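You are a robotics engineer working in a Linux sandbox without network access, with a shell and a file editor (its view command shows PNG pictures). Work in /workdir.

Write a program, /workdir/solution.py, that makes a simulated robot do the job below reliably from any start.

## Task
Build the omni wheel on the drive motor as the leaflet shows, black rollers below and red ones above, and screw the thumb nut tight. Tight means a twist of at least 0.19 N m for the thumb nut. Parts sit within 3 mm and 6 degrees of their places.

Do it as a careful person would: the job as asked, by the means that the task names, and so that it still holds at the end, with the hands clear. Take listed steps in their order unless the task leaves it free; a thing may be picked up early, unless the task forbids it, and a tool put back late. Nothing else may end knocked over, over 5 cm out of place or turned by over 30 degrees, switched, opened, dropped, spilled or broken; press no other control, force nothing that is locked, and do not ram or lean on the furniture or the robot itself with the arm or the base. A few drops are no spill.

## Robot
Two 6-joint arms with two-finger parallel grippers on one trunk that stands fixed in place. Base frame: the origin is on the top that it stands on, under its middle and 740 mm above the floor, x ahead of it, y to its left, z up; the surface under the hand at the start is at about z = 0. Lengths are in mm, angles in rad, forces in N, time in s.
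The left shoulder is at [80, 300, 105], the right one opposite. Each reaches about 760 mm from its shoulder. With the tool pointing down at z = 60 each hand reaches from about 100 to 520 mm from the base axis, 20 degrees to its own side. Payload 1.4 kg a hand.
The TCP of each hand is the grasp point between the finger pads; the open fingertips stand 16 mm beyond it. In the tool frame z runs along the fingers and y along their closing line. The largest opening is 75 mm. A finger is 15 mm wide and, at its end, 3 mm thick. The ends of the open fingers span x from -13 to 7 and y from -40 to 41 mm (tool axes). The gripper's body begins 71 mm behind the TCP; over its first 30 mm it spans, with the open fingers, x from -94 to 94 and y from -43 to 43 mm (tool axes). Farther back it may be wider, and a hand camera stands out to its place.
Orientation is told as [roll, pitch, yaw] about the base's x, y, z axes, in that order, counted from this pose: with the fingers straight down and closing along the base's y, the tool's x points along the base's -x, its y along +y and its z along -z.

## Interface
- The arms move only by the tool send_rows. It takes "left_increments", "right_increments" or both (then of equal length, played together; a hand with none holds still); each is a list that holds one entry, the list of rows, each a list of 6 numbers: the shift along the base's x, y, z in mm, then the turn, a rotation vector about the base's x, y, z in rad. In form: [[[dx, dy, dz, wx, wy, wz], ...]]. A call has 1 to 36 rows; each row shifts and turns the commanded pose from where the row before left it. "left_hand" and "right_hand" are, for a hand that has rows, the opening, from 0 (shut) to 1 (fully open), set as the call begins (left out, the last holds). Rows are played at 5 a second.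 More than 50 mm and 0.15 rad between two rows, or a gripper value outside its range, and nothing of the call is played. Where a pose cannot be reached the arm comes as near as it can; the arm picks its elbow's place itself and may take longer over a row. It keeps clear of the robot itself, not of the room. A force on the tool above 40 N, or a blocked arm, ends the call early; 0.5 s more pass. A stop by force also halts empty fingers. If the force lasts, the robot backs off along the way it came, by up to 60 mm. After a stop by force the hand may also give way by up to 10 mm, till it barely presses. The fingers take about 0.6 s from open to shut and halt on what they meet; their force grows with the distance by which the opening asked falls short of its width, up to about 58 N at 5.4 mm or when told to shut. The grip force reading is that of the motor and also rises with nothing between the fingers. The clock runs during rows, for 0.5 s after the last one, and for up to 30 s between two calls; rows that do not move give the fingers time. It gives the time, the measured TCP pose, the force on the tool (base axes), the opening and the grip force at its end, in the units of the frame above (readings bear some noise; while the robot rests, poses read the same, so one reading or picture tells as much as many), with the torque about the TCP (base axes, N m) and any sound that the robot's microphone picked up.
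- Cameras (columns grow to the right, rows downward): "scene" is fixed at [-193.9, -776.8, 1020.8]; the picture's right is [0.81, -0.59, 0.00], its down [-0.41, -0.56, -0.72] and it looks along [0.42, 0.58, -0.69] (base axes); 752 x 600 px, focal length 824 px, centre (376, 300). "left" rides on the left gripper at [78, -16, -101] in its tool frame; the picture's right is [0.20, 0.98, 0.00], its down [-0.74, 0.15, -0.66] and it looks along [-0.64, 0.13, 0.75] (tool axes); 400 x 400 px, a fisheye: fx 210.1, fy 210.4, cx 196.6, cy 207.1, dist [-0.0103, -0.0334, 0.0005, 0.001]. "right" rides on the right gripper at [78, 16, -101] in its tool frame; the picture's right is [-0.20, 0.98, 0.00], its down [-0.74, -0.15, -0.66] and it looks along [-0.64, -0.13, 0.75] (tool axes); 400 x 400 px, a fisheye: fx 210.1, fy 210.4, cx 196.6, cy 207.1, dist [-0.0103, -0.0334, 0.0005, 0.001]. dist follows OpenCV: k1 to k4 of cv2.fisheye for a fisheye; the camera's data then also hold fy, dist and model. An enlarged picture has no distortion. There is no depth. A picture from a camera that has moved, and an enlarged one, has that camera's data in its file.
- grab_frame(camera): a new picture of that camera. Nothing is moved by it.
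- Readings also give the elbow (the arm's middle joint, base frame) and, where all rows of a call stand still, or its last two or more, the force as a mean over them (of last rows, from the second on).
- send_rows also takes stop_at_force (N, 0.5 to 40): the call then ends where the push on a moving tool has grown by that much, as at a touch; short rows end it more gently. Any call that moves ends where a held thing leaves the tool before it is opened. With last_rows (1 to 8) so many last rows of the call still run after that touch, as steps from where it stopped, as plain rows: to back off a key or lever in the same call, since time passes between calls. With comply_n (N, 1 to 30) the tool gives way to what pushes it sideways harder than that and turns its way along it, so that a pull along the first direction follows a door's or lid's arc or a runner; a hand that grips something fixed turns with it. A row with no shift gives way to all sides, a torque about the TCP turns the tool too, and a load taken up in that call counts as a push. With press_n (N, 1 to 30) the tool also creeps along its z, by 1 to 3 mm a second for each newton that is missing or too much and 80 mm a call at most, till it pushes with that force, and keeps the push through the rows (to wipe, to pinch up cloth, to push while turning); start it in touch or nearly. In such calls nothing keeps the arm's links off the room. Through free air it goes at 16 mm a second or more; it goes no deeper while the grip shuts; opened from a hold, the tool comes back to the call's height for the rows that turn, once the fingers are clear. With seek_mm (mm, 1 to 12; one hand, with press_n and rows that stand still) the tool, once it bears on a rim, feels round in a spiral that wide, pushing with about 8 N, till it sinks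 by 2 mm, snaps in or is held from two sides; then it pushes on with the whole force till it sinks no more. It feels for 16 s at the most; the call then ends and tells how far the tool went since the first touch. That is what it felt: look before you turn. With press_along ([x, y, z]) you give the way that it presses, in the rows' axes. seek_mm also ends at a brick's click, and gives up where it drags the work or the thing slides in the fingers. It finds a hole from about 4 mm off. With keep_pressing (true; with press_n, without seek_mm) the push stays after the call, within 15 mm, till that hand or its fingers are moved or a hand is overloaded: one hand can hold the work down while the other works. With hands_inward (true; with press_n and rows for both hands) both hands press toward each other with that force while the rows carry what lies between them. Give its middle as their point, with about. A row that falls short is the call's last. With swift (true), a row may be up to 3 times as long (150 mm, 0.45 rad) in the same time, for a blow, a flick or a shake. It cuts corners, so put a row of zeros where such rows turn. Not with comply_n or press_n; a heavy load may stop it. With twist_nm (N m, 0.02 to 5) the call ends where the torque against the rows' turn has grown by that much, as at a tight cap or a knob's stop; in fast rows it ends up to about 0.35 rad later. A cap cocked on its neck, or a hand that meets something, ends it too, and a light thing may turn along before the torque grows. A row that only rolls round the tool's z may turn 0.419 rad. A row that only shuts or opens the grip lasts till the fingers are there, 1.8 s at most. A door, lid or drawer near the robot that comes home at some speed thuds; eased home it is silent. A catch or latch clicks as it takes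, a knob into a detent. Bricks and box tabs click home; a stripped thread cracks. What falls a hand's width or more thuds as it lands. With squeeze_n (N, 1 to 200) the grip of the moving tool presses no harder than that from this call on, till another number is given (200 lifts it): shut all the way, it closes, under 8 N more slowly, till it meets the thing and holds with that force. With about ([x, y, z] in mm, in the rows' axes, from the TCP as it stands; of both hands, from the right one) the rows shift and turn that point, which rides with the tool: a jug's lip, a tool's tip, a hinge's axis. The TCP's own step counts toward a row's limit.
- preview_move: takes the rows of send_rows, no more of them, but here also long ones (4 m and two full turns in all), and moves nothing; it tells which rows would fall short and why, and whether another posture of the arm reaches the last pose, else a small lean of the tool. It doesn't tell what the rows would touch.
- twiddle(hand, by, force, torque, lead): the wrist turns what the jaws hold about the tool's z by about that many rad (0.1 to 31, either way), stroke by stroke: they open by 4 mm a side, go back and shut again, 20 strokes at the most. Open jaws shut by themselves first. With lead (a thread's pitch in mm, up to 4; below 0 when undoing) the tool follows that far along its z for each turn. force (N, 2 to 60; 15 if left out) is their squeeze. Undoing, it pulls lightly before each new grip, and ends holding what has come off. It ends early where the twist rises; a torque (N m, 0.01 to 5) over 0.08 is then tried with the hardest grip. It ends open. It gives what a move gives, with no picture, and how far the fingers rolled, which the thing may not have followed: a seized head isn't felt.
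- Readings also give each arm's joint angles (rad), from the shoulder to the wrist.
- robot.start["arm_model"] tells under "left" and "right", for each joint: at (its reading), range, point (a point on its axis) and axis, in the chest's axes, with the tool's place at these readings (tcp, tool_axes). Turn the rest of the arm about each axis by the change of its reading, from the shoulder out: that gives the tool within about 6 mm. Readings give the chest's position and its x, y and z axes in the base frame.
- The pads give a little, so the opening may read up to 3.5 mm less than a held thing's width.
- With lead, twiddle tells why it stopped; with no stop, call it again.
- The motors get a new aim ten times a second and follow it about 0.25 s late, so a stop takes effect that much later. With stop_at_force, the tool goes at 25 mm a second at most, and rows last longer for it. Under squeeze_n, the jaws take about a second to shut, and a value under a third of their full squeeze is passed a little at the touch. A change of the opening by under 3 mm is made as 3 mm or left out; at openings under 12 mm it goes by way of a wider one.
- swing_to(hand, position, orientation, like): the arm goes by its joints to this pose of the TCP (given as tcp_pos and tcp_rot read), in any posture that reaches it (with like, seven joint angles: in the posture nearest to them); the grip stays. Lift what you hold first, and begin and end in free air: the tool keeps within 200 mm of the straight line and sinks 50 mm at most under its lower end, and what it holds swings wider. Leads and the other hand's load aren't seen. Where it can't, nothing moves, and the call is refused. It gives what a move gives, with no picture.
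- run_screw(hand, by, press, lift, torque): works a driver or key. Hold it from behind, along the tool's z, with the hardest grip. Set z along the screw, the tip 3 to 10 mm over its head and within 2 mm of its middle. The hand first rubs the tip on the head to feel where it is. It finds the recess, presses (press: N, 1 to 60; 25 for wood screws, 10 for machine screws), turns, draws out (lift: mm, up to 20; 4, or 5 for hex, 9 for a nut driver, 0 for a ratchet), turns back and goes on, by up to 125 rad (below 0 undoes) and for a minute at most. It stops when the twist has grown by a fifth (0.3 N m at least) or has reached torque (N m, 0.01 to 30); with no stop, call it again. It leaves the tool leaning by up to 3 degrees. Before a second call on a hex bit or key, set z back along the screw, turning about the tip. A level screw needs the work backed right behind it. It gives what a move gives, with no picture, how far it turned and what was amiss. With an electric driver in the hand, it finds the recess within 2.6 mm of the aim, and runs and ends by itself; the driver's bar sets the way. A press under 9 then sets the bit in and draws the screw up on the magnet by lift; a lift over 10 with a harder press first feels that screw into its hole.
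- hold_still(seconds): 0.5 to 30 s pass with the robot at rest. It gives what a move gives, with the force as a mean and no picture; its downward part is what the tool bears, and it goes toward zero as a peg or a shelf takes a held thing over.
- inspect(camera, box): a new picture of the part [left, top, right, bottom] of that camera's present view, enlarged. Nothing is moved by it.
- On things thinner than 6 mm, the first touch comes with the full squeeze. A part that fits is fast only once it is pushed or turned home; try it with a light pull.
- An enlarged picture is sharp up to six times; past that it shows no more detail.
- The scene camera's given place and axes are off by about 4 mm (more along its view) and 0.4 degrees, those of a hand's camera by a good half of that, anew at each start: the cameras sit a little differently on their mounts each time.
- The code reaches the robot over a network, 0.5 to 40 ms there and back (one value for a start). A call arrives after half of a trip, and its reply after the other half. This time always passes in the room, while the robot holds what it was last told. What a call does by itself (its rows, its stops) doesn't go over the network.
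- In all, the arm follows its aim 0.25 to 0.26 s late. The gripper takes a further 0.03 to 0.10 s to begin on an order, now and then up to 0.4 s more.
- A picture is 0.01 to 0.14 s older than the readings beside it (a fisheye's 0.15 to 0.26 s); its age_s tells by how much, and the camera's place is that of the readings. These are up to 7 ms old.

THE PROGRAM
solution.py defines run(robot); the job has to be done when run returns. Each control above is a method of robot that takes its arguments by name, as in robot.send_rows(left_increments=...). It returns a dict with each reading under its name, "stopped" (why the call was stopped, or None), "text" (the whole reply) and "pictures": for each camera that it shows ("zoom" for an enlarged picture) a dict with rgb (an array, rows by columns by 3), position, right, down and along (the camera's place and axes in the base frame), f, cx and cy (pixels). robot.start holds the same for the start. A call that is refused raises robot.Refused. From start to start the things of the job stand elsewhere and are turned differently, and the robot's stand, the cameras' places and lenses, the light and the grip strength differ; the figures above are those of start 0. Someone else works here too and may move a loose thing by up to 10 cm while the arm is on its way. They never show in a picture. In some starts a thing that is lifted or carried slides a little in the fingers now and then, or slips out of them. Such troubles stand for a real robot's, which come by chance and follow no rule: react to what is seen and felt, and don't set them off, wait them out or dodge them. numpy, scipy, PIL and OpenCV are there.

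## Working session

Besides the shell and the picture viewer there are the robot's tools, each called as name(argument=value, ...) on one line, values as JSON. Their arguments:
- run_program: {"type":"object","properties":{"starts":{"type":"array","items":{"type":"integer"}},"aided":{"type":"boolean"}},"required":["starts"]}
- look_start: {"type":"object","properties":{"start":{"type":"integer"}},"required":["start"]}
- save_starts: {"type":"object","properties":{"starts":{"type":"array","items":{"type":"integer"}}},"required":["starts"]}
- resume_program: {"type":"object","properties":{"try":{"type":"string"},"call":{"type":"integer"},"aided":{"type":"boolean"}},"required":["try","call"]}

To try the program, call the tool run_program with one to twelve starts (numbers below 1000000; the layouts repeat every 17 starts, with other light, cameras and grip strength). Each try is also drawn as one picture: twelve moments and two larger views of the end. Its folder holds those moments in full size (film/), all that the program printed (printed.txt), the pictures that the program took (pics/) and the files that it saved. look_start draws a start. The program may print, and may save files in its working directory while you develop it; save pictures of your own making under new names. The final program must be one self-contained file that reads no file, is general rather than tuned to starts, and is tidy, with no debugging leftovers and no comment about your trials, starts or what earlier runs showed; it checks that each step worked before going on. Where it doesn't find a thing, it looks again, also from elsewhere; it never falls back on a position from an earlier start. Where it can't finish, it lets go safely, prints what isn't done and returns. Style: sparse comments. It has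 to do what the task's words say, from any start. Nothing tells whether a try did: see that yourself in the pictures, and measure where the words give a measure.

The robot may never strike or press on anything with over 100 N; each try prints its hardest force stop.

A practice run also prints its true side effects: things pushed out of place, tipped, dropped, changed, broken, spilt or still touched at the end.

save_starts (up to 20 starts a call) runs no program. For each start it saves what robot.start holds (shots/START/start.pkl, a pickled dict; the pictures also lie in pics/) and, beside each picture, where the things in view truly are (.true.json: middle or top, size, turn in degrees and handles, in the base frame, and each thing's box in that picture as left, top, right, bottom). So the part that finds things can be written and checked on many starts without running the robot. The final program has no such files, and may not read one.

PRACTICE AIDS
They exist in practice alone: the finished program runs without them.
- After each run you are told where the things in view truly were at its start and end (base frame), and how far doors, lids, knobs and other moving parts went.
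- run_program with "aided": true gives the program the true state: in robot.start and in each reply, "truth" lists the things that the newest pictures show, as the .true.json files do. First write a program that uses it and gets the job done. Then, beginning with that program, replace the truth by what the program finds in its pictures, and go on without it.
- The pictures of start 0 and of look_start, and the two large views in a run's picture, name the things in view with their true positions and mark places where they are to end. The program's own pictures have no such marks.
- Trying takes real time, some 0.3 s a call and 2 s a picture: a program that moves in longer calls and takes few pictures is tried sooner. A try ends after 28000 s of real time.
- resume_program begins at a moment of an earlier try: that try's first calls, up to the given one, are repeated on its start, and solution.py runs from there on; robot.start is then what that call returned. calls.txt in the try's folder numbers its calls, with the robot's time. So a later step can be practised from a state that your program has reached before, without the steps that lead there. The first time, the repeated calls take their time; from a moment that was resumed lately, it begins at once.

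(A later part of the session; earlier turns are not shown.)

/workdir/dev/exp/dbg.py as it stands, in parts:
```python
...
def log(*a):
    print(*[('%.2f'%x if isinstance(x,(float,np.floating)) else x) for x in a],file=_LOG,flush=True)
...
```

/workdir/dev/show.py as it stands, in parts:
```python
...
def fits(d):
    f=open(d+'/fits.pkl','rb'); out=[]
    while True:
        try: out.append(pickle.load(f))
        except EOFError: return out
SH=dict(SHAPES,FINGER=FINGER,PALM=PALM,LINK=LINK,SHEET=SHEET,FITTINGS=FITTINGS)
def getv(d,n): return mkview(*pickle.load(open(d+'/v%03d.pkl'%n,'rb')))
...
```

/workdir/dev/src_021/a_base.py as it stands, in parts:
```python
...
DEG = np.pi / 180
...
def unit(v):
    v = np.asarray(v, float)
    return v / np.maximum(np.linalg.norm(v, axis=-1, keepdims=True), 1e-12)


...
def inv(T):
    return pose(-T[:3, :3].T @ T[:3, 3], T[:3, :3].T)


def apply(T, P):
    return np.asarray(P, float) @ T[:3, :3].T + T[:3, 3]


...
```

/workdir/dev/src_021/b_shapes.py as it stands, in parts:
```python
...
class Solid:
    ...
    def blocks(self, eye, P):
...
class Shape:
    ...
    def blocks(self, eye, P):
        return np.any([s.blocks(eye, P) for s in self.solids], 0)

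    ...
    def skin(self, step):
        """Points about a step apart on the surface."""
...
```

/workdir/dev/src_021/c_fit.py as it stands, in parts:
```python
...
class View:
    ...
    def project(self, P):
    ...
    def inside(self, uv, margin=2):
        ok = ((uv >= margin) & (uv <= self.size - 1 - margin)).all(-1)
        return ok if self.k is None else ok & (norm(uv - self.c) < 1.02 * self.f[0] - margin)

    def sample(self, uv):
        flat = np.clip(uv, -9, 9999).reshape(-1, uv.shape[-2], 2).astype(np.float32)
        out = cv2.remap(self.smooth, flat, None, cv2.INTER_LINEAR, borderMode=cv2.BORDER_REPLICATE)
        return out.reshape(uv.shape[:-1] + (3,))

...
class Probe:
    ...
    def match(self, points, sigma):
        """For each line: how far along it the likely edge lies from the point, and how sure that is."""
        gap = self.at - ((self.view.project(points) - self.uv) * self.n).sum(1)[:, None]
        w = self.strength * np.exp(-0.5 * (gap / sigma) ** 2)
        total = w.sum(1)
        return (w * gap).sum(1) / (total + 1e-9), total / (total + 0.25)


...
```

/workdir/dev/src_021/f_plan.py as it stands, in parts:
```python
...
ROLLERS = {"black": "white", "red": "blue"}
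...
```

View /workdir/runs/021_start60/film.png

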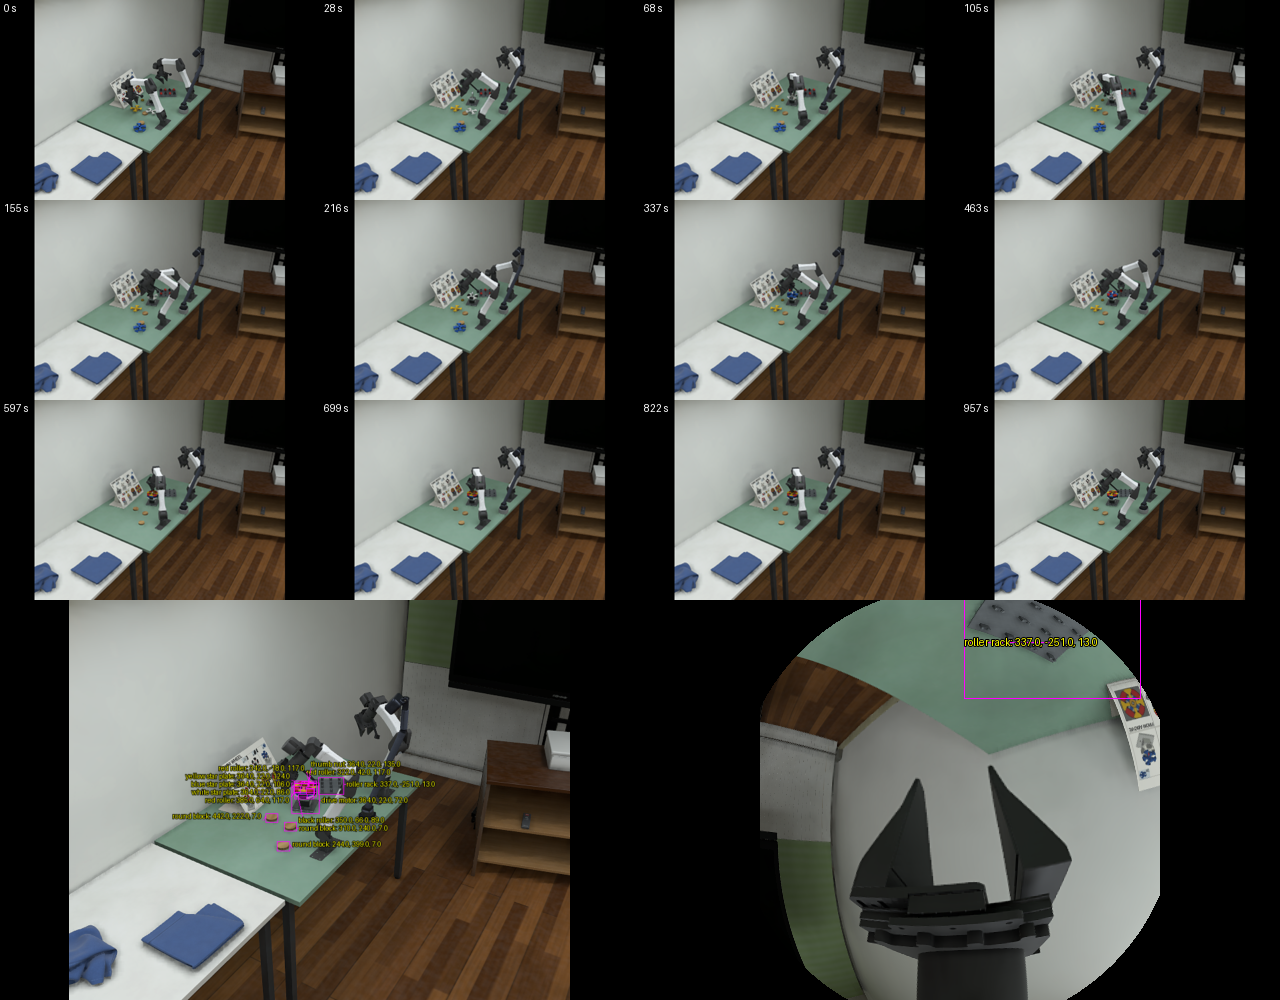

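```bash
cd /workdir/dev; sed -n 648,664p ../runs/021_start61/log.txt; cat show.py; python3 show.py 021_start61 283 288 290 291 302 304 305 306 
```

```text
  fit [302, 303] yellow s 0.53 n 785 d [ 0.1 -0.1  0.  -0.   0.   0. ]
  fit [302, 303] motor s 0.50 n 407 d [ 0.1 -0.4  0.1 -0.   0.2  0.4]
  fit [302, 303] blue s 0.55 n 506 d [ 0.3  0.  -0.2 -0.1 -0.1 -0.4]
line 10 above 8.85 miss [-0.   0.6] turn [-0.3 -0.1  0.4]
  fit [304, 305] yellow s 0.51 n 748 d [-0.6 -0.3  0.2 -0.1  0.1 -0. ]
  fit [304, 305] motor s 0.53 n 370 d [-0.4 -0.1  0.4  0.2  0.1  0.6]
  fit [304, 305] blue s 0.64 n 419 d [ 0.3  0.1 -0.2 -0.  -0.1 -0.3]
plate left 6.38 [ 0.5 -0.3  6.4  0.1 -0.5 -0.7] read 149.30 [-1.1, -1.9, 0.8]
  fit [306, 307] yellow s 0.34 n 436 d [ 0.7 -0.2 -1.6 -1.7  0.7 -1. ]
  fit [308] yellow s 0.30 n 400 d [ 0.8  0.1 -1.5 -1.5  0.7 -0.9]
  fit [308] yellow s 0.29 n 400 d [ 0.   0.  -0.6 -0.6  0.4  0. ]
SETBACK the yellow is out of sight
  fit [310] nut s 0.85 n 142 d [ 0.   0.   0.   0.  -0.1 -0.1]
search scene nut rough [ 535.  -197.5] merit 0.85 142 at [ 534.  -197.5    0.2] -> [ 534.  -197.5    0. ] -0.06 0.27
doubts {'white': 0.0, 'black': 0.0, 'blue': 0.0, 'red': 0.0, 'yellow': 0.0, 'nut': -0.27, 'motor': 0.0, 'rack': 9.0}
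SURVEY 0s motor [486.3  49. ] 105.30 ('leaflet', array([ 458., -388.,    0.]), -179) ('nut', array([ 534., -198.,    0.]), 0)
ADD yellow call 525 t 545.70 cpu 67.40
from lib import *
import sys,glob
def rundir(a): return sorted(glob.glob(f'{_d}/../runs/*_start{a}' if a.isdigit() else f'{_d}/../runs/{a}'))[-1]
import lib; _d=os.path.dirname(os.path.abspath(lib.__file__))
def fits(d):
    f=open(d+'/fits.pkl','rb'); out=[]
    while True:
        try: out.append(pickle.load(f))
        except EOFError: return out
SH=dict(SHAPES,FINGER=FINGER,PALM=PALM,LINK=LINK,SHEET=SHEET,FITTINGS=FITTINGS)
def getv(d,n): return mkview(*pickle.load(open(d+'/v%03d.pkl'%n,'rb')))
if __name__=='__main__':
    d=rundir(sys.argv[1]); F=fits(d); ims=[]
    for a in sys.argv[2:]:
        raw=a.endswith('r'); n=int(a.rstrip('r')); v=gam(getv(d,n),.8); im=v.rgb.copy(); last={}
        for ns,parts,T0,prior,bl,reaches,T,sc in F:
            if n in ns and not raw: last[(parts[0][0],tuple((T[:3,3]/25).round()))]=(parts,T,bl)
        for k,(parts,T,bl) in enumerate(last.values()):
            overlay(v,[(SH[s],T@L) for s,L in parts],[(SH[s],L) for s,L in bl],im=im,col=[(255,0,255),(255,120,0),(0,160,0)][k%3])
        cv2.putText(im,str(n),(4,16),0,.55,(255,0,0),2); ims.append(cv2.resize(im,(int(400*im.shape[1]/im.shape[0]),400))[:,:500])
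    mont(ims,min(4,len(ims)))
```

View /tmp/m.png

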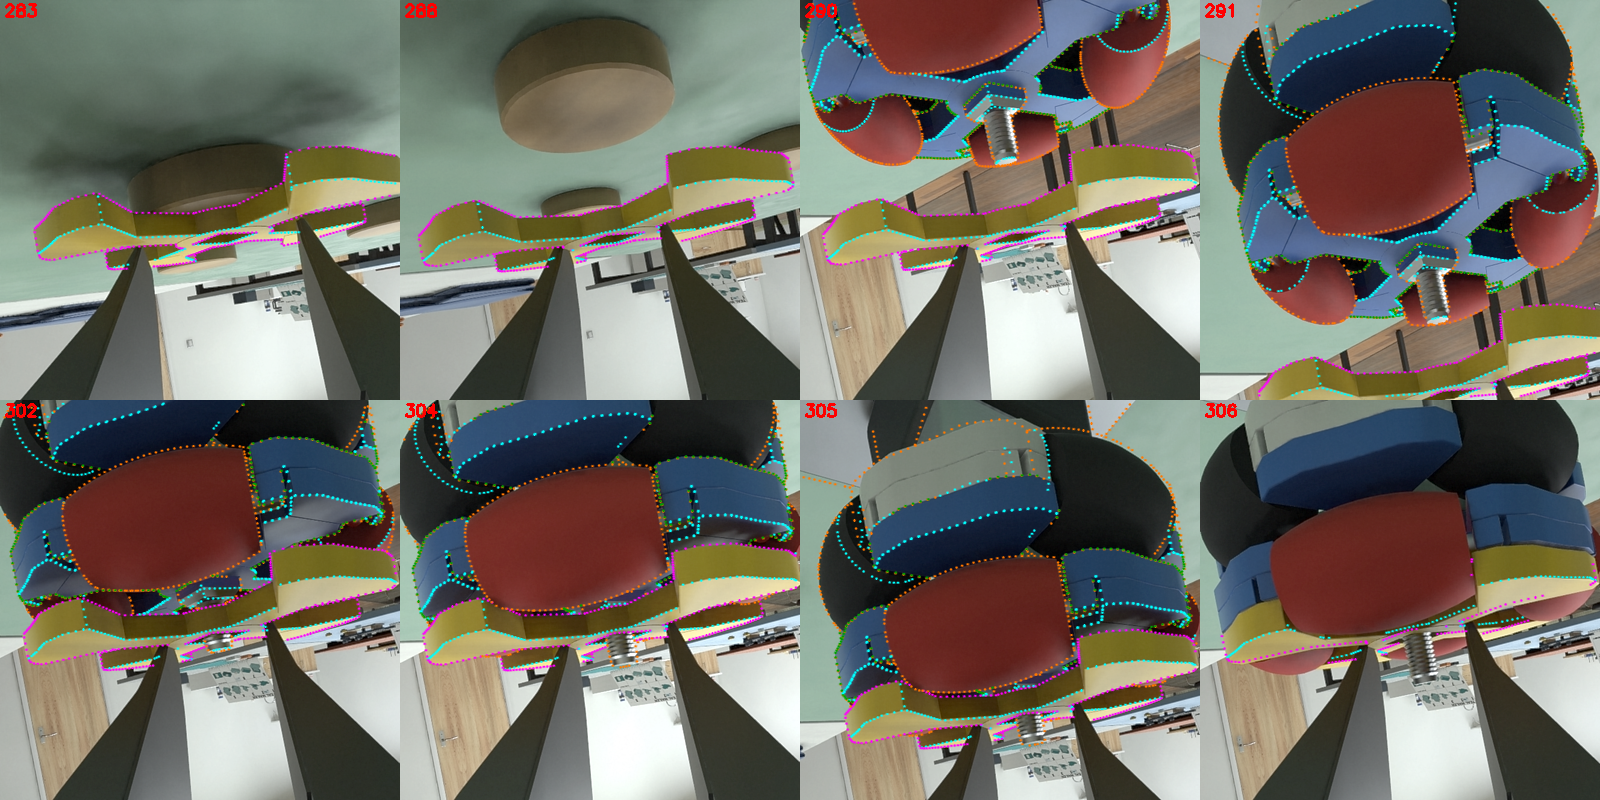

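```bash
cd /workdir/dev; cat > col.py <<'EOF'
from show import *
# colour of visible surface points of a named part in fitted views
import re
def surf(v,s,T,bl):
    P=apply(T,s.skin(3)); e=unit(v.eye-P); Q=P+.4*e; k=v.inside(v.project(P),4)
    for sh,L in [(s,T)]+bl: k&=~sh.blocks(apply(inv(L),v.eye),apply(inv(L),Q))
    return P[k]
name=sys.argv[1]
for d in sorted(glob.glob(_d+'/../runs/021_start*')):
    F=[f for f in fits(d) if f[1][0][0]==name and len(f[1])==1]
    out=[]
    for ns,parts,T0,prior,bl,reaches,T,sc in [F[len(F)//3],F[2*len(F)//3]]:
        v=getv(d,ns[0]); P=surf(v,SH[name],T,[(SH[s],L) for s,L in bl]); z=apply(inv(T),P)[:,2]
        top=P[z>SH[name].points[:,2].max()-.1] if name not in ROLLERS else P
        if len(top)<5: continue
        lv=np.log(v.sample(v.project(top))+8)-v.tint; u,w=lv[:,0]-lv[:,1],lv[:,2]-lv[:,1]
        el=np.arcsin(unit(apply(inv(T),v.eye))[2])/DEG
        out.append('el %3.0f sc %.2f u %s w %s b %.2f'%(el,sc,np.percentile(u,[25,50,75]),np.percentile(w,[25,50,75]),np.median(lv.max(1))))
    print(d[-2:],*out,sep=' | ')
EOF
for n in yellow blue white; do echo $n; python3 col.py $n; done
```

```text
yellow
blue
whiteTraceback (most recent call last):
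  File "/workdir/dev/col.py", line 9, in <module>
    for d in sorted(glob.glob(_d+'/../runs/021_start*')):
                              ^^
NameError: name '_d' is not defined. Did you mean: 'id'?
Traceback (most recent call last):
  File "/workdir/dev/col.py", line 9, in <module>
    for d in sorted(glob.glob(_d+'/../runs/021_start*')):
                              ^^
NameError: name '_d' is not defined. Did you mean: 'id'?
Traceback (most recent call last):
  File "/workdir/dev/col.py", line 9, in <module>
    for d in sorted(glob.glob(_d+'/../runs/021_start*')):
                              ^^
NameError: name '_d' is not defined. Did you mean: 'id'?
```

```bash
cd /workdir/dev; cat > sc.py <<'EOF'
import sys,glob,re,numpy as np
for d in sorted(glob.glob('/workdir/runs/%s_start*'%sys.argv[1])):
    S={}
    for l in open(d+'/log.txt'):
        m=re.match(r'  fit \[(.*?)\] (\w+) s ([\d.]+) n (\d+)',l)
        if l.startswith('ADD'): S.setdefault('go',[])
        if m and 'go' in S: S.setdefault(m[2],[]).append(float(m[3]))
    print(d[-3:],*['%s %.2f/%.2f/%.2f'%(k[:3],min(v),np.percentile(v,10),np.median(v)) for k in ('motor','white','blue','yellow','black','red','nut','rack') if (v:=S.get(k))])
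EOF
python3 sc.py 021
```

```text
t54 mot 0.39/0.59/0.70 whi 0.39/0.67/0.72 blu 0.73/0.80/0.82 yel 0.80/0.84/0.85 bla 0.76/0.78/0.83 red 0.74/0.77/0.81 nut 0.66/0.67/0.73 rac 0.85/0.86/0.88
t55 mot 0.04/0.55/0.62 whi 0.40/0.56/0.64 blu 0.16/0.68/0.74 yel 0.76/0.77/0.83 bla 0.14/0.71/0.77 red 0.63/0.69/0.75 nut 0.58/0.63/0.66 rac 0.77/0.78/0.83
t56 mot 0.31/0.57/0.68 whi 0.57/0.65/0.69 blu 0.64/0.75/0.77 yel 0.75/0.79/0.82 bla 0.72/0.74/0.80 red 0.74/0.75/0.77 nut 0.61/0.64/0.68 rac 0.82/0.83/0.85
t57 mot 0.31/0.59/0.64 whi 0.57/0.60/0.67 blu 0.52/0.71/0.77 yel 0.72/0.76/0.82 bla 0.18/0.71/0.76 red 0.69/0.73/0.76 nut 0.64/0.67/0.71 rac 0.78/0.79/0.83
t59 mot 0.52/0.58/0.66 whi 0.57/0.65/0.68 blu 0.67/0.74/0.78 yel 0.78/0.79/0.83 bla 0.68/0.72/0.78 red 0.66/0.68/0.77 nut 0.64/0.66/0.69 rac 0.84/0.84/0.86
t60 mot 0.24/0.61/0.69 whi 0.51/0.61/0.69 blu 0.55/0.75/0.80 yel 0.82/0.84/0.86 bla 0.19/0.67/0.79 red 0.13/0.71/0.81 nut 0.00/0.70/0.74 rac 0.81/0.82/0.88
t61 mot 0.43/0.53/0.63 whi 0.49/0.56/0.62 blu 0.25/0.55/0.64 yel 0.27/0.29/0.49 bla 0.63/0.68/0.74 red 0.60/0.65/0.71 nut 0.84/0.85/0.85 rac 0.79/0.80/0.82
t62 mot 0.26/0.61/0.66 whi 0.48/0.61/0.67 blu 0.49/0.73/0.80 yel 0.76/0.77/0.81 bla 0.59/0.69/0.77 red 0.68/0.72/0.77 nut 0.66/0.71/0.74 rac 0.80/0.81/0.83
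t63 mot 0.56/0.60/0.67 whi 0.52/0.63/0.69 blu 0.53/0.73/0.80 yel 0.77/0.78/0.85 bla 0.36/0.73/0.78 red 0.39/0.70/0.77 nut 0.70/0.72/0.74 rac 0.80/0.81/0.84
t64 mot 0.30/0.59/0.66 whi 0.54/0.63/0.72 blu 0.18/0.75/0.79 yel 0.80/0.81/0.85 bla 0.68/0.74/0.81 red 0.56/0.74/0.79 nut 0.67/0.69/0.73 rac 0.83/0.84/0.88
t65 mot 0.48/0.60/0.68 whi 0.50/0.66/0.71 blu 0.51/0.74/0.79 yel 0.79/0.83/0.84 bla 0.67/0.70/0.78 red 0.70/0.72/0.78 nut 0.59/0.69/0.73 rac 0.79/0.80/0.86
t66 mot 0.26/0.56/0.68 whi 0.48/0.64/0.69 blu 0.61/0.74/0.78 yel 0.75/0.78/0.80 bla 0.10/0.17/0.74 red 0.09/0.15/0.78 nut 0.66/0.70/0.78 rac 0.11/0.20/0.66
```

```bash
cd /workdir/dev; sed -i "s#_d+'/../runs/021#'/workdir/runs/021#" col.py; for n in yellow blue; do echo $n; python3 col.py $n; done
```

```text
yellow
54 | el  32 sc 0.84 u [0.2  0.21 0.21] w [-1.23 -1.12 -0.83] b 0.20 | el  41 sc 0.84 u [0.2  0.2  0.21] w [-1.2  -1.14 -1.05] b 0.28
55 | el  41 sc 0.86 u [0.22 0.23 0.23] w [-1.22 -1.05 -0.82] b -0.00 | el  41 sc 0.78 u [0.21 0.22 0.24] w [-1.16 -1.09 -0.81] b 0.07
56 | el  28 sc 0.83 u [0.2  0.21 0.22] w [-0.97 -0.85 -0.71] b 0.29 | el  28 sc 0.81 u [0.2  0.21 0.22] w [-1.16 -1.04 -0.73] b 0.30
57 | el  42 sc 0.84 u [0.21 0.23 0.24] w [-1.51 -1.39 -1.14] b 0.03 | el  48 sc 0.81 u [0.21 0.22 0.22] w [-1.41 -1.3  -1.13] b 0.21
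59 | el  27 sc 0.79 u [0.2  0.21 0.23] w [-1.12 -0.98 -0.73] b 0.27 | el  27 sc 0.79 u [0.21 0.22 0.23] w [-1.15 -1.01 -0.72] b 0.19
60 | el  41 sc 0.85 u [0.2  0.21 0.22] w [-1.32 -1.18 -0.99] b 0.12 | el  48 sc 0.84 u [0.21 0.21 0.22] w [-1.28 -1.17 -1.11] b 0.22
61 | el  10 sc 0.28 u [0.12 0.17 0.28] w [-0.61 -0.45 -0.28] b 0.15 | el  11 sc 0.28 u [0.12 0.15 0.18] w [-0.58 -0.4  -0.29] b 0.12
62 | el  42 sc 0.90 u [0.2  0.2  0.21] w [-1.46 -1.29 -1.05] b 0.14 | el  42 sc 0.78 u [0.19 0.2  0.21] w [-1.12 -1.01 -0.9 ] b -0.08
63 | el  42 sc 0.84 u [0.2  0.2  0.21] w [-1.5  -1.31 -1.08] b 0.14 | el  49 sc 0.84 u [0.2  0.2  0.21] w [-1.45 -1.33 -1.23] b 0.20
64 | el  41 sc 0.86 u [0.19 0.2  0.21] w [-1.24 -1.01 -0.9 ] b 0.19 | el  41 sc 0.81 u [0.2  0.2  0.21] w [-1.44 -1.24 -0.99] b 0.22
65 | el  38 sc 0.86 u [0.2  0.21 0.22] w [-1.17 -0.96 -0.83] b 0.23 | el  46 sc 0.83 u [0.21 0.21 0.22] w [-1.29 -1.18 -1.11] b 0.27
66 | el  23 sc 0.82 u [0.17 0.17 0.19] w [-0.86 -0.69 -0.63] b 0.14 | el  23 sc 0.80 u [0.17 0.19 0.19] w [-0.95 -0.84 -0.61] b 0.02
blue
54 | el  38 sc 0.81 u [-0.45 -0.36 -0.23] w [0.4  0.51 0.55] b -0.12 | el  51 sc 0.79 u [-0.29 -0.25 -0.23] w [0.43 0.46 0.48] b 0.01
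55 | el  44 sc 0.83 u [-0.53 -0.43 -0.36] w [0.47 0.51 0.56] b -0.16 | el  49 sc 0.73 u [-0.48 -0.45 -0.28] w [0.42 0.54 0.56] b 0.08
56 | el  41 sc 0.78 u [-0.45 -0.4  -0.33] w [0.48 0.53 0.55] b 0.12 | el  53 sc 0.79 u [-0.37 -0.34 -0.28] w [0.47 0.5  0.51] b 0.21
57 | el  47 sc 0.81 u [-0.54 -0.47 -0.41] w [0.5  0.55 0.58] b -0.18 | el  39 sc 0.76 u [-0.27 -0.26 -0.25] w [0.42 0.45 0.46] b -0.01
59 | el  34 sc 0.79 u [-0.4  -0.31 -0.19] w [0.35 0.46 0.51] b -0.25 | el  49 sc 0.78 u [-0.29 -0.26 -0.01] w [0.43 0.44 0.47] b -0.02
60 | el  51 sc 0.83 u [-0.48 -0.43 -0.39] w [0.49 0.52 0.54] b -0.15 | el  42 sc 0.75 u [-0.48 -0.37 -0.23] w [0.42 0.54 0.56] b -0.21
61 | el  21 sc 0.57 u [-0.14 -0.08 -0.05] w [0.2  0.29 0.33] b -0.19 | el  26 sc 0.56 u [-0.07 -0.05 -0.02] w [0.12 0.18 0.22] b -0.42
62 | el  45 sc 0.77 u [-0.36 -0.3  -0.25] w [0.44 0.47 0.52] b -0.45
63 | el  43 sc 0.81 u [-0.55 -0.48 -0.38] w [0.49 0.54 0.57] b -0.16 | el  47 sc 0.76 u [-0.27 -0.25 -0.2 ] w [0.39 0.43 0.45] b -0.13
64 | el  42 sc 0.83 u [-0.5  -0.42 -0.31] w [0.44 0.52 0.56] b -0.20 | el  49 sc 0.78 u [-0.23 -0.2  -0.19] w [0.37 0.39 0.41] b 0.11
65 | el  39 sc 0.82 u [-0.47 -0.39 -0.31] w [0.47 0.52 0.55] b -0.15 | el  49 sc 0.77 u [-0.3  -0.27 -0.25] w [0.45 0.47 0.49] b 0.09
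66 | el  42 sc 0.81 u [-0.38 -0.33 -0.31] w [0.46 0.47 0.5 ] b 0.37
```

```bash
cd /workdir/dev; L=../runs/021_start66/log.txt; n=$(grep -n "ADD black" $L | head -1 | cut -d: -f1); sed -n "$n,\$p" $L | grep -v "^  fit\|^seat\|^search" | cut -c1-230 | head -70
```

```text
ADD black call 60 t 72.20 cpu 13.54
PLAN black 11.60 left pitch 25.00 [-1.   0.   8.2] [46.   0.9 88.5]
spot rack 0.58 548 [-11.8 -16.9  20.8   0.8  -1.9   2.7]
SETBACK the black lies elsewhere
ADD black call 66 t 97.80 cpu 21.11
PLAN black 3.64 left pitch 25.00 [-6.   0.   8.2] [46.   0.9 88.5]
spot rack 0.60 572 [-1.3 -0.1 19.9 -0.3 -1.5  0.4]
pick 20 [ -3.1   4.2 -30.9  -3.6   0.2   0.1]
pick 0 [ 1.3  4.  -5.9 -1.  -0.7  0.1]
pick 0 [ 1.8  2.7 -0.9  0.5  0.   0.5]
pick 0 [ 0.6  2.2 -1.1 -0.1  0.7  0.8]
pick 0 [-0.9  0.5 -1.3 -0.6  1.3  0.9]
gap 25.90 19.80
held [ 0.8 -0.8  1.   1.   0.8 -1.3] 25.90
spot motor 0.73 590 [ -5.2 -30.1  18.5  -4.2  -2.7   1.1]
line 42 above 70.47 miss [-13.5 -19.2] turn [-2.3 -2.7  1.6]
line 42 above 32.98 miss [-1.5 -0.5] turn [-0.1 -0.2 -0.1]
line 42 above 32.98 miss [-0.8 -0.8] turn [-0.1 -0.2 -0.1]
line 42 above 31.87 miss [ 0.1 -1.2] turn [-0.2 -0.2 -0.1]
line 42 above 32.63 miss [-0.1 -0.9] turn [ 0.   0.  -0.1]
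line 42 above 32.85 miss [ 0.7 -0.8] turn [-0.  -0.1 -0. ]
SETBACK the black does not get over its seat
doubts {'white': 0.0, 'black': -0.78, 'blue': -0.3, 'red': -0.81, 'yellow': -0.33, 'nut': -0.24, 'motor': 0.0, 'rack': -0.27}
SURVEY 2s motor [459.5 -30. ] 50.80 ('leaflet', array([692.,  70.,   0.]), -89) ('rack', array([ 470., -226.,    0.]), 83) ('black', array([ 539., -280.,   22.]), 83) ('black', array([ 440., -268.,   22.]), 83) ('black', array([ 5
ADD black call 111 t 80.50 cpu 28.21
spot motor 0.70 617 [ 4.7 -8.5 17.  -4.7 -2.6 -0.1]
line 42 above 79.17 miss [-1.6  4.6] turn [-2.2 -2.8  0.4]
line 42 above 33.57 miss [ 0.9 -0.9] turn [-0.3 -0.4 -0.2]
line 19.50 above 33.57 miss [ 0.9 -0.9] turn [-0.3 -0.4 -0.2]
line 19.50 above 25.00 miss [ 1.1 -1.4] turn [-0.1 -0.1  0. ]
line 19.50 above 26.40 miss [-0.4 -0. ] turn [ 0.1  0.1 -0.1]
roller left 0.00 [ 0.3 -0.2  1.5 -1.5  0.2 -0.1] read 111.40 [-5.3, 4.0, -2.5]
LIES black [ 0.  -0.3 -0.6  0.1  0.  -0.4] 0.88 z 87.93 yaw 50.99
ADD black call 132 t 169.50 cpu 30.10
PLAN black 1.68 right pitch 25.00 [-6.   0.   8.2] [  0.9 -46.   88.5]
spot rack 0.81 596 [-3.9 -0.2 -5.  -4.1 -2.9  2.4]
pick 20 [ -3.9  -0.2 -37.2  -4.   -2.9   2.7]
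pick 0 [ -0.6   4.8 -15.8   0.8  -0.3   0.4]
pick 0 [-1.4  2.6 -0.9 -0.9  0.3 -0.2]
pick 0 [ 1.3  1.  -1.  -1.3 -0.3 -0.1]
pick 0 [-0.   0.9 -0.3 -1.4 -0.  -0.2]
gap 25.90 18.70
held [-0.7  0.9 -0.5  0.2 -1.6  0.3] 25.90
spot motor 0.70 572 [17.6 16.1 -3.3 -1.6 -5.5 -2.2]
line 42 above 95.75 miss [-0.9 19.5] turn [ 1.2 -1.  -2.2]
spot motor 0.68 550 [ 6.9  1.1 -2.7 -1.  -6.1  0.5]
line 42 above 43.39 miss [-0.3  3. ] turn [ 0.3 -0.3  0.6]
line 19.50 above 43.39 miss [-0.3  3. ] turn [ 0.3 -0.3  0.6]
line 19.50 above 23.45 miss [-0.8  2.4] turn [-0.3  0.2  0.2]
line 19.50 above 21.90 miss [0.4 0.7] turn [-0.4  0.3 -0. ]
line 19.50 above 22.09 miss [0.4 0.6] turn [-0.4  0.3  0. ]
line 19.50 above 22.19 miss [0.1 0.3] turn [-0.5  0.4 -0. ]
roller left 0.00 [-0.1 -0.3  1.4  5.1 -0.7 -0.2] read 98.50 [-5.8, -2.8, -2.8]
LIES black [-0.2 -0.5  0.  -0.   0.1  0.1] 0.86 z 88.50 yaw 49.48
ADD black call 175 t 219.40 cpu 36.13
PLAN black 0.35 right pitch 20.00 [-5.3  0.   8.7] [-0.6 46.  88.5]
spot rack 0.86 547 [ 7.2 -1.   0.8 -3.1 -3.7  0. ]
pick 20 [  8.2   2.1 -27.2  -2.5  -5.1   0.3]
pick 0 [ -1.6   5.4 -11.9   0.2  -0.8   0.2]
pick 0 [-0.8  3.   5.8  0.4 -0.4  0.2]
pick 0 [ 0.3  0.1  5.9 -0.5 -0.8  0.5]
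pick 0 [ 0.2  0.1  5.7 -0.5 -0.7  0.5]
SETBACK the hand does not get to the black
doubts {'white': 0.0, 'black': -0.79, 'blue': -0.29, 'red': -0.81, 'yellow': -0.33, 'nut': -0.24, 'motor': 0.0, 'rack': -0.27}
SURVEY 2s motor [461.7  -7. ] 49.00 ('leaflet', array([692.,  70.,   0.]), -89) ('rack', array([ 470., -227.,    0.]), 83) ('black', array([ 539., -280.,   22.]), 83) ('black', array([ 500., -185.,   22.]), 83) ('blue', array([422
ADD black call 197 t 175.80 cpu 40.24
PLAN black 2.28 right pitch 15.00 [-4.5  0.   9.1] [-0.6 46.  88.5]
spot rack 0.87 564 [ 1.6 -1.   0.4 -3.2 -3.3  2.3]
pick 20 [ -3.    1.6 -33.7  -3.2  -3.    2.5]
pick 0 [ -2.5   6.9 -12.3  -0.1  -0.7   0.3]
```

```bash
cd /workdir/dev; sed -n 100,104p ../runs/021_start66/calls.txt | cut -c1-600; L=../runs/021_start66/log.txt; n=$(grep -n "ADD black" $L | sed -n 6p | cut -d: -f1); sed -n "$n,\$p" $L | grep -v "^  fit\|^seat\|^search\|^doubts\|^SURVEY" | cut -c1-130 | head -120
```

```text
100 127.8 s inspect
101 127.8 s inspect
102 129.6 s send_rows
103 129.7 s inspect
104 129.7 s inspect
ADD black call 197 t 175.80 cpu 40.24
PLAN black 2.28 right pitch 15.00 [-4.5  0.   9.1] [-0.6 46.  88.5]
spot rack 0.87 564 [ 1.6 -1.   0.4 -3.2 -3.3  2.3]
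pick 20 [ -3.    1.6 -33.7  -3.2  -3.    2.5]
pick 0 [ -2.5   6.9 -12.3  -0.1  -0.7   0.3]
pick 0 [-0.   3.3  5.5  0.3 -0.6  0.3]
pick 0 [ 0.4  0.3  5.7 -0.8 -0.7  0.2]
pick 0 [-3.5 -1.2  3.9 -1.1  0.2  0.2]
gap 25.90 19.40
held [ 0.4  1.  -4.1  0.7 -0.8 -0.2] 25.90
spot motor 0.74 549 [15.1 -1.6 12.5 -0.7 -6.3  0.4]
line 42 above 72.96 miss [-3.2  1.4] turn [ 1.  -0.9  0.3]
line 42 above 44.65 miss [-0.9  3.4] turn [-0.  -0.   0.5]
line 19.50 above 44.65 miss [-0.9  3.4] turn [-0.  -0.   0.5]
line 19.50 above 22.67 miss [-1.1  2.9] turn [ 0.1 -0.1  0.3]
line 19.50 above 20.75 miss [ 0.1 -0.5] turn [-0.1  0.1 -0. ]
roller left 0.00 [ 0.1 -0.5  3.8 -5.7  0.7 -0.3] read 103.70 [-0.1, -0.3, 0.6]
line 19.50 above 14.24 miss [ 0.3 -0.3] turn [-0.2  0.1  0.1]
roller left 0.00 [ 0.2 -0.3  1.3 -5.6  0.4 -0.2] read 101.70 [0.5, -0.4, -0.3]
LIES black [ 0.2 -0.   0.  -0.   0.2 -0.2] 0.86 z 88.53 yaw 49.87
ADD black call 240 t 292.80 cpu 44.86
PLAN black 0.20 right pitch 15.00 [-4.5  0.   9.1] [-46.   -0.5  88.5]
spot rack 0.82 603 [-3.7 -3.3 -6.6 -4.  -2.7  0.2]
pick 20 [ -2.2   2.4 -36.6  -3.5  -2.6   0.6]
pick 0 [ -1.7   6.2 -10.9  -0.1  -0.9   0.3]
pick 0 [ 2.1  3.6  6.2  0.4 -0.9  0.5]
pick 0 [-0.5  0.5  2.9  0.1 -0.4 -0.2]
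pick 0 [ 0.6  0.5  3.2  0.1 -0.6 -0.2]
gap 25.90 18.20
held [ 1.2  0.6 -3.2  0.5 -0.3  0.3] 25.90
spot motor 0.77 547 [ 8.4 -8.2  4.5 -2.8 -5.4  0. ]
line 42 above 84.72 miss [-10.8   2. ] turn [-3.1 -3.8 -0.3]
line 42 above 42.12 miss [1.  2.4] turn [0.  0.1 0.6]
line 19.50 above 42.12 miss [1.  2.4] turn [0.  0.1 0.6]
line 19.50 above 19.82 miss [1.2 0.9] turn [-0.2 -0.3 -0. ]
line 19.50 above 20.10 miss [0.8 0.5] turn [-0.1 -0.2 -0. ]
line 19.50 above 20.73 miss [-1.2 -1. ] turn [-0.  -0.1 -0.1]
line 19.50 above 19.77 miss [2.  1.3] turn [-0.2 -0.3 -0.1]
roller left 0.00 [ 0.3 -2.1  4.3 -1.5  0.5  0.5] read 102.60 [0.2, -1.0, 0.2]
line 19.50 above 12.65 miss [1.3 1.7] turn [-0.1 -0.3 -0.7]
line 19.50 above 15.38 miss [-0.5 -1.1] turn [-0.4 -0.4  0.1]
line 19.50 above 15.96 miss [0.1 0.3] turn [-0.2 -0.3 -0.4]
roller left 0.00 [-0.  -0.3  0.6  0.1  0.2 -0. ] read 99.70 [-2.5, -1.0, -1.1]
LIES black [-0.3 -0.  -0.3 -0.1  0.   0. ] 0.85 z 88.25 yaw 50.85
ADD blue call 295 t 348.10 cpu 50.17
PLAN blue 3.72 left pitch 40.00 [-4.8 -4.8 37.3] [ 0.  0. 92.]
spot blue 0.79 611 [ 5.4  7.1 11.   0.3 -5.3  2.2]
pick 20 [  0.4   7.7 -24.1   0.7  -5.2   2.3]
pick 0 [ -4.1   2.4 -15.9   0.3  -0.4   0.3]
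pick 0 [-1.8 -0.4 -1.7 -0.1 -0.1  0.1]
pick 0 [ 0.9  0.6 -0.6  0.1 -0.7  0.1]
gap 32.90 50.70
held [-0.5 -0.8  0.7 -0.5  0.6  0.2] 32.90
spot motor 0.73 417 [  6.  -34.1  17.5  -5.7  -4.6   2.5]
line 13 above 17.55 miss [ -0.8 -17.7] turn [-4.9 -2.8  2.2]
line 13 above 2.55 miss [-0.3 -5.3] turn [-0.3  0.1 -0.2]
line 13 above 10.86 miss [2.4 0.1] turn [-0.1 -0.4  0.1]
line 13 above 10.88 miss [2.4 0. ] turn [-0.1 -0.3  0.1]
line 13 above 10.81 miss [2.4 0.1] turn [-0.1 -0.3  0.1]
line 10 above 27.81 miss [1.3 1.2] turn [-1.6 -1.7  0.1]
line 10 above 9.77 miss [ 2.4 -0.5] turn [-0.3  0.2  0.5]
line 10 above 7.16 miss [ 2.4 -0.1] turn [-0.1  0.3  0.3]
line 10 above 3.04 miss [ 2.5 -0.1] turn [-0.   0.3  0.3]
line 10 above 3.87 miss [1.3 0.8] turn [0.1 0.4 0.3]
plate left 19.61 [-0.1 -0.1 19.6  0.6  0.7 -0.1] read 165.10 [3.4, -2.3, -0.2]
plate left -0.39 [ 0.3  0.8 -0.4  0.3  0.1  0.1] read 145.60 [2.2, -3.2, 1.4]
LIES blue [ 0.4  0.1 -0.1  0.1  0.3  0.3] 0.83 z 91.93 yaw 48.76
ADD red call 347 t 403.50 cpu 55.93
PLAN red 8.60 left pitch 45.00 [-3.5  0.   5.7] [ 33.9 -31.1 116.5]
spot rack 0.34 411 [ -2.3 -28.1  17.   -5.3  -2.6   0.5]
SETBACK the rack is not where it was
ADD red call 357 t 353.40 cpu 65.59
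PLAN red 10.44 right pitch 35.00 [-2.4  0.   7. ] [ 33.9 -31.1 116.5]
spot rack 0.77 579 [-5.7 -3.3 -9.6 -4.4 -2.9  2.6]
pick 20 [ -7.1   1.4 -40.9  -3.5  -2.5   2.9]
pick 0 [ -0.6   6.5 -14.2   0.7  -0.5   0.4]
pick 0 [-0.8  2.2  0.8 -0.6  0.1 -0.1]
pick 0 [ 0.7 -0.   0.  -1.4 -0.2 -0.2]
gap 25.90 19.40
held [ 0.4  0.6 -0.4  0.3 -1.5  0.3] 25.90
spot motor 0.72 361 [16.4 22.2 -1.7 -1.6 -5.2 -5.1]
line 42 above 64.84 miss [-0.5 22.4] turn [-2.5 -0.4 -5. ]
line 42 above 45.68 miss [-1.9  1.7] turn [0.3 0.  0.3]
line 19.50 above 45.68 miss [-1.9  1.7] turn [0.3 0.  0.3]
line 19.50 above 19.46 miss [0.  1.6] turn [0.2 0.  0.3]
line 19.50 above 19.99 miss [0.7 0.6] turn [-0.2 -0.   0.1]
line 19.50 above 20.14 miss [0.4 0.4] turn [-0.2 -0.   0.1]
roller left 0.00 [ 0.2 -0.1  2.4  3.6 -0.4  0.1] read 128.90 [-6.0, -2.9, -3.1]
LIES red [ 0.2 -0.1  0.3  0.1 -0.1  0.3] 0.89 z 116.79 yaw 47.05
ADD red call 393 t 474.20 cpu 72.18
PLAN red 2.99 right pitch 40.00 [-8.   0.   6.4] [ 31.4  33.6 116.5]
spot rack 0.72 473 [-0.5  2.8 -7.2 -4.2 -2.8 -0.2]
pick 20 [ -3.    3.9 -39.8  -3.6  -3.1   0.1]
pick 0 [ -1.7   3.8 -17.3  -0.2  -0.3   0.2]
pick 0 [ 1.2  2.   0.9  0.1 -0.1  0.4]
pick 0 [-0.9  1.1 -0.2 -0.3  0.3  0.2]
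gap 25.90 18.50
held [-0.5  1.  -0.3 -0.2 -0.1 -0.5] 25.90
spot motor 0.69 362 [ 3.7 -4.7 14.4 -2.1 -4.8 -0.8]
line 42 above 47.75 miss [-9.3  0.7] turn [ 0.3 -4.2 -1.1]
line 42 above 31.95 miss [0.5 2.4] turn [-0.  -0.1  0.1]
line 42 above 36.70 miss [-0.3  0.5] turn [ 0.  -0.2  0.1]
line 19.50 above 36.70 miss [-0.3  0.5] turn [ 0.  -0.2  0.1]
line 19.50 above 18.45 miss [1.4 1.1] turn [ 0.  -0.1  0. ]
line 19.50 above 19.00 miss [0.6 0.6] turn [-0.   0.1  0.1]
line 19.50 above 19.22 miss [0.5 0.4] turn [-0.   0.1  0.1]
line 19.50 above 19.87 miss [-0.7 -0.7] turn [-0.   0.4 -0.1]
roller left 0.00 [-0.3 -0.1 12.3 -4.9  1.9  0.1] read 146.60 [-1.7, -3.5, -0.4]
line 19.50 above 12.47 miss [-1.9 -0.9] turn [-0.   0.8 -0.2]
line 19.50 above 11.51 miss [ 0.3 -1.1] turn [-0.  0.  0.]
line 19.50 above 11.80 miss [ 0.2 -0.8] turn [ 0.   0.  -0.1]
line 19.50 above 12.61 miss [ 0.3 -0.8] turn [ 0.   0.1 -0.1]
line 19.50 above 12.78 miss [ 0.3 -0.8] turn [ 0.   0.  -0.1]
roller left -1.00 [ 0.5 -0.2  0.3 -5.1 -0.1  0. ] read 135.00 [0.3, 0.0, 0.1]
LIES red [-1.   0.7  0.6  0.2  0.2  0.3] 0.86 z 117.10 yaw 47.00
ADD red call 453 t 533.60 cpu 79.18
PLAN red 0.35 right pitch 20.00 [-5.3  0.   8.7] [-31.8 -33.3 116.5]
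spot rack 0.86 305 [12.3 -1.   4.5 -3.1 -4.1 -0.1]
pick 20 [  9.5   1.6 -32.   -2.2  -4.3   0.2]
pick 0 [ -3.5   6.1 -15.1   0.   -0.2   0.5]
```

```bash
cd /workdir/dev; L=../runs/021_start66/log.txt; grep -B1 "^spot rack" $L | grep fit | cut -c1-60 | head -12; for s in 60 62 59; do L=../runs/021_start$s/log.txt; n=$(grep -n "SETBACK" $L | head -1 | cut -d: -f1); echo "== $s"; sed -n "$((n-26)),$((n+3))p" $L | cut -c1-130; done
```

```text
  fit [37] rack s 0.17 n 583 d [ 0.9 -1.3 -0.3  0.4 -0.2 -0.
  fit [38] rack s 0.60 n 572 d [-0.9  4.4  7.8 -0.8 -0.3  0.
  fit [78] rack s 0.81 n 596 d [-0.1 -0.  -0.1 -0.  -0.1 -0.
  fit [103] rack s 0.86 n 547 d [ 0. -0.  0.  0. -0. -0.]
  fit [115] rack s 0.87 n 564 d [-0. -0.  0. -0. -0. -0.]
  fit [140] rack s 0.82 n 603 d [ 0.  -0.1  0.1  0.   0.   0
  fit [204] rack s 0.11 n 440 d [ 0.1  0.3  0.2 -0.7  0.2 -0
  fit [209] rack s 0.77 n 579 d [-0.  -0.1  0.1  0.   0.   0
  fit [230] rack s 0.72 n 473 d [ 0.  -0.1 -0.  -0.  -0.  -0
  fit [267] rack s 0.86 n 305 d [ 0.  0. -0. -0.  0.  0.]
  fit [288] rack s 0.86 n 236 d [-0.1 -0.1  0.2 -0.1 -0.  -0
== 60
line 10 above 6.89 miss [-0.8  0.7] turn [0.9 0.1 0.1]
  fit [260, 261] yellow s 0.89 n 751 d [-0.4  0.1  0.  -0.1  0.  -0. ]
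  fit [260, 261] motor s 0.67 n 368 d [-0.   0.1  0.2  0.3 -0.   0.4]
  fit [260, 261] blue s 0.75 n 395 d [ 0.1  0.2  0.  -0.1 -0.1 -0.2]
line 10 above 6.36 miss [ 0.7 -0.6] turn [ 0.9 -0.3  0.2]
  fit [262, 263] yellow s 0.88 n 752 d [ 0.2 -0.1 -0.2 -0.   0.   0.1]
  fit [262, 263] motor s 0.69 n 365 d [ 0.2 -0.1  0.  -0.  -0.1  0.2]
  fit [262, 263] blue s 0.76 n 415 d [-0.   0.1 -0.1 -0.1  0.1 -0.3]
line 10 above 6.82 miss [0.1 0. ] turn [ 0.9 -0.2 -0. ]
  fit [264, 265] yellow s 0.85 n 655 d [-0.1  0.   0.1  0.1  0.3 -0. ]
  fit [264, 265] motor s 0.56 n 369 d [-0.2 -0.1  0.1  0.4  0.   0.6]
  fit [264, 265] blue s 0.55 n 339 d [ 0.1  0.1  0.2 -0.1 -0.2 -0.7]
plate left -0.15 [ 0.2  0.  -0.2 -1.1 -0.5  0.1] read 139.20 [2.2, -2.9, 3.0]
  fit [266, 267] motor s 0.59 n 374 d [-0.5 -0.7 -0.7 -0.   0.2  0.3]
  fit [266, 267] yellow s 0.84 n 790 d [ 0.2  0.  -0.3 -0.4  0.1 -0.3]
LIES yellow [-0.1 -0.2 -0.3  0.3  0.3 -0.3] 0.84 z 119.72 yaw 113.98
ADD nut call 454 t 545.00 cpu 69.78
PLAN nut 3.17 left pitch 20.00 [-4.4  0.  23.7] [  0.   0. 127.]
  fit [268] nut s 0.90 n 102 d [-0.2  0.5  0.4  0.4  0.3  0.9]
spot nut 0.90 102 [ -2.3 -17.3  -4.2   1.5   2.1   0.8]
  fit [269] nut s 0.79 n 142 d [-1.1  3.2  4.1 -2.8 -0.8 -0.7]
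pick 20 [ -1.  -13.4 -35.9  -1.8   1.1  -0.5]
  fit [270] nut s 0.73 n 142 d [-1.2 -1.7 -0.   0.2 -0.1 -0.2]
pick 0 [ -2.1  -1.9 -23.    0.1   0.3  -0.2]
  fit [271] nut s 0.00 n 142 d [0. 0. 0. 0. 0. 0.]
  fit [271] nut s 0.01 n 107 d [ 0.5  0.7  0.6 -0.   0.  -0.1]
SETBACK the nut is out of sight
  fit [273] nut s 0.91 n 124 d [ 0.7 -0.9 -0.6 -0.  -0.1  5.1]
search scene nut rough [485.  112.5] merit 0.91 124 at [488.  109.4  -0.5] -> [488.  109.4   0. ] 1.16 0.19
doubts {'white': 0.0, 'black': 0.0, 'blue': 0.0, 'red': 0.0, 'yellow': 0.0, 'nut': -0.33, 'motor': 0.0, 'rack': 9.0}
== 62
  fit [265, 266] yellow s 0.79 n 490 d [-0.2 -0.1  0.1 -0.   0.  -0.1]
line 8 above 7.78 miss [ 1.2 -0.5] turn [-0.3  0.2 -0. ]
  fit [267, 268] nut s 0.74 n 270 d [-0.3 -0.1  0.4 -0.1  0.4  0.6]
  fit [267, 268] motor s 0.63 n 347 d [ 0.2 -0.3 -0.1 -0.1 -0.   0.1]
  fit [267, 268] yellow s 0.81 n 504 d [-0.2 -0.   0.1  0.   0.1 -0. ]
line 8 above 8.69 miss [-0.2  2.1] turn [ 0.   0.3 -0. ]
  fit [269, 270] nut s 0.75 n 266 d [ 0.5  0.1  0.   0.4 -0.5 -0.2]
  fit [269, 270] motor s 0.62 n 342 d [-0.5  0.3 -0.6  0.2 -0.2 -0.1]
  fit [269, 270] yellow s 0.78 n 510 d [-0.1 -0.   0.1 -0.   0.2  0. ]
nut left 6.33
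  fit [271, 272] nut s 0.74 n 264 d [-0.1  0.2 -0.   0.  -0.1 -0.4]
  fit [271, 272] motor s 0.61 n 342 d [ 0.3  0.2 -0.6  0.2 -0.2  0. ]
  fit [271, 272] yellow s 0.78 n 504 d [-0.1  0.  -0.  -0.1  0.2  0.1]
nut left 6.19
  fit [273, 274] nut s 0.75 n 264 d [ 0.  -0.  -0.  -0.1 -0.1 -0.5]
  fit [273, 274] motor s 0.61 n 363 d [ 0.4  0.2 -0.3  0.  -0.2  0.1]
  fit [273, 274] yellow s 0.78 n 512 d [-0.2 -0.   0.2 -0.1  0.1 -0. ]
nut left 6.14
  fit [275, 276] nut s 0.75 n 268 d [-0.2 -0.3 -0.2  0.   0.1 -0.4]
  fit [275, 276] motor s 0.60 n 356 d [-0.3 -0.3 -0.3  0.1 -0.1 -0.1]
  fit [275, 276] yellow s 0.79 n 506 d [-0.2 -0.1  0.1 -0.   0.2 -0. ]
nut left 6.21
  fit [277, 278] nut s 0.75 n 268 d [ 0.1  0.   0.3  0.1 -0.1 -0.3]
  fit [277, 278] motor s 0.61 n 348 d [ 0.2 -0.1  0.1 -0.  -0.2 -0. ]
  fit [277, 278] yellow s 0.78 n 503 d [-0.2 -0.1  0.2 -0.   0.1 -0. ]
nut left 6.19
SETBACK the nut does not go on the shaft
doubts {'white': 0.0, 'black': 0.0, 'blue': 0.0, 'red': 0.0, 'yellow': 0.0, 'nut': 0.0, 'motor': 0.0, 'rack': 9.0}
SURVEY 0s motor [334.9  -8.7] 72.41 ('leaflet', array([625., -72.,   0.]), -91)
ADD nut call 483 t 468.30 cpu 69.79
== 59
  fit [29] red s 0.73 n 120 d [-0.5 -0.1 -0.8  0.1 -0.   0.3]
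seat 45 25 red 0.73
  fit [29] black s 0.72 n 135 d [-0.2 -0.1 -0.9  0.6 -0.  -0.1]
  fit [29] red s 0.14 n 136 d [-0.1 -0.2  0.3  0.4 -0.1  0.1]
seat 45 75 black 0.72
  fit [30] motor s 0.68 n 541 d [-0.2  0.3  0.2 -0.1 -0.1 -0.1]
search left motor rough [ 342.5 -105. ] merit 0.68 541 at [ 342.9 -107.3   -4.4] -> [ 344.7 -110.1    0. ] 16.09 0.06
  fit [31] white s 0.69 n 667 d [-0.   0.5  0.5  0.1  0.1 -0. ]
search left white rough [155. -10.] merit 0.69 667 at [155.2 -13.5  -0.8] -> [156.3 -20.2   5. ] 78.12 0.29
  fit [32] nut s 0.89 n 146 d [-1.2  0.9  1.3  0.1  0.3  0.9]
search left nut rough [377.5  37.5] merit 0.89 146 at [380.2  34.   -4.1] -> [383.2  31.7   0. ] 4.64 0.51
doubts {'white': -0.11, 'black': -0.65, 'blue': -0.3, 'red': -0.71, 'yellow': -0.33, 'nut': -0.31, 'motor': -0.1, 'rack': -0.15}
SURVEY 9s motor [ 344.7 -110.1] 16.09 ('leaflet', array([ 637., -168.,    0.]), -105) ('blue', array([250., 271.,   9.]), 82) ('ye
ADD white call 40 t 33.50 cpu 13.95
PLAN white 0.86 left pitch 30.00 [-5.8  0.  22.2] [ 0.  0. 80.]
  fit [33] white s 0.69 n 666 d [0.  0.1 0.1 0.1 0.1 0. ]
spot white 0.69 666 [-3.3  1.6 -1.7 -0.6  0.3 -0.1]
  fit [34] white s 0.74 n 664 d [ 0.2 -0.   0.1 -0.1 -0.1 -0.1]
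pick 20 [ -3.4   1.  -35.5  -1.    0.3  -0.3]
  fit [35] white s 0.70 n 617 d [ 0.3 -0.5 -0.1  0.  -0.   0.1]
pick 0 [ -0.6  -0.4 -19.5  -0.3  -0.1  -0. ]
  fit [36] white s 0.67 n 540 d [ 0.2  0.1 -0.3  0.1 -0.   0. ]
pick 0 [ 0.5 -0.9  1.5 -0.1 -0.1 -0.1]
gap 33.50 50.00
  fit [37] white s 0.70 n 544 d [-0.3 -1.3 -1.1 -8.3  1.7 -0. ]
held [ 1.5 -0.5  0.5 -0.2  8.5  0.2] 32.40
SETBACK the white needs another hold
ADD white call 58 t 66.70 cpu 16.11
PLAN white 1.43 right pitch 20.00 [-4.2  0.  22.7] [ 0.  0. 80.]
  fit [39] white s 0.73 n 650 d [ 0.1 -0.  -0.1 -0.1 -0.1 -0. ]
```

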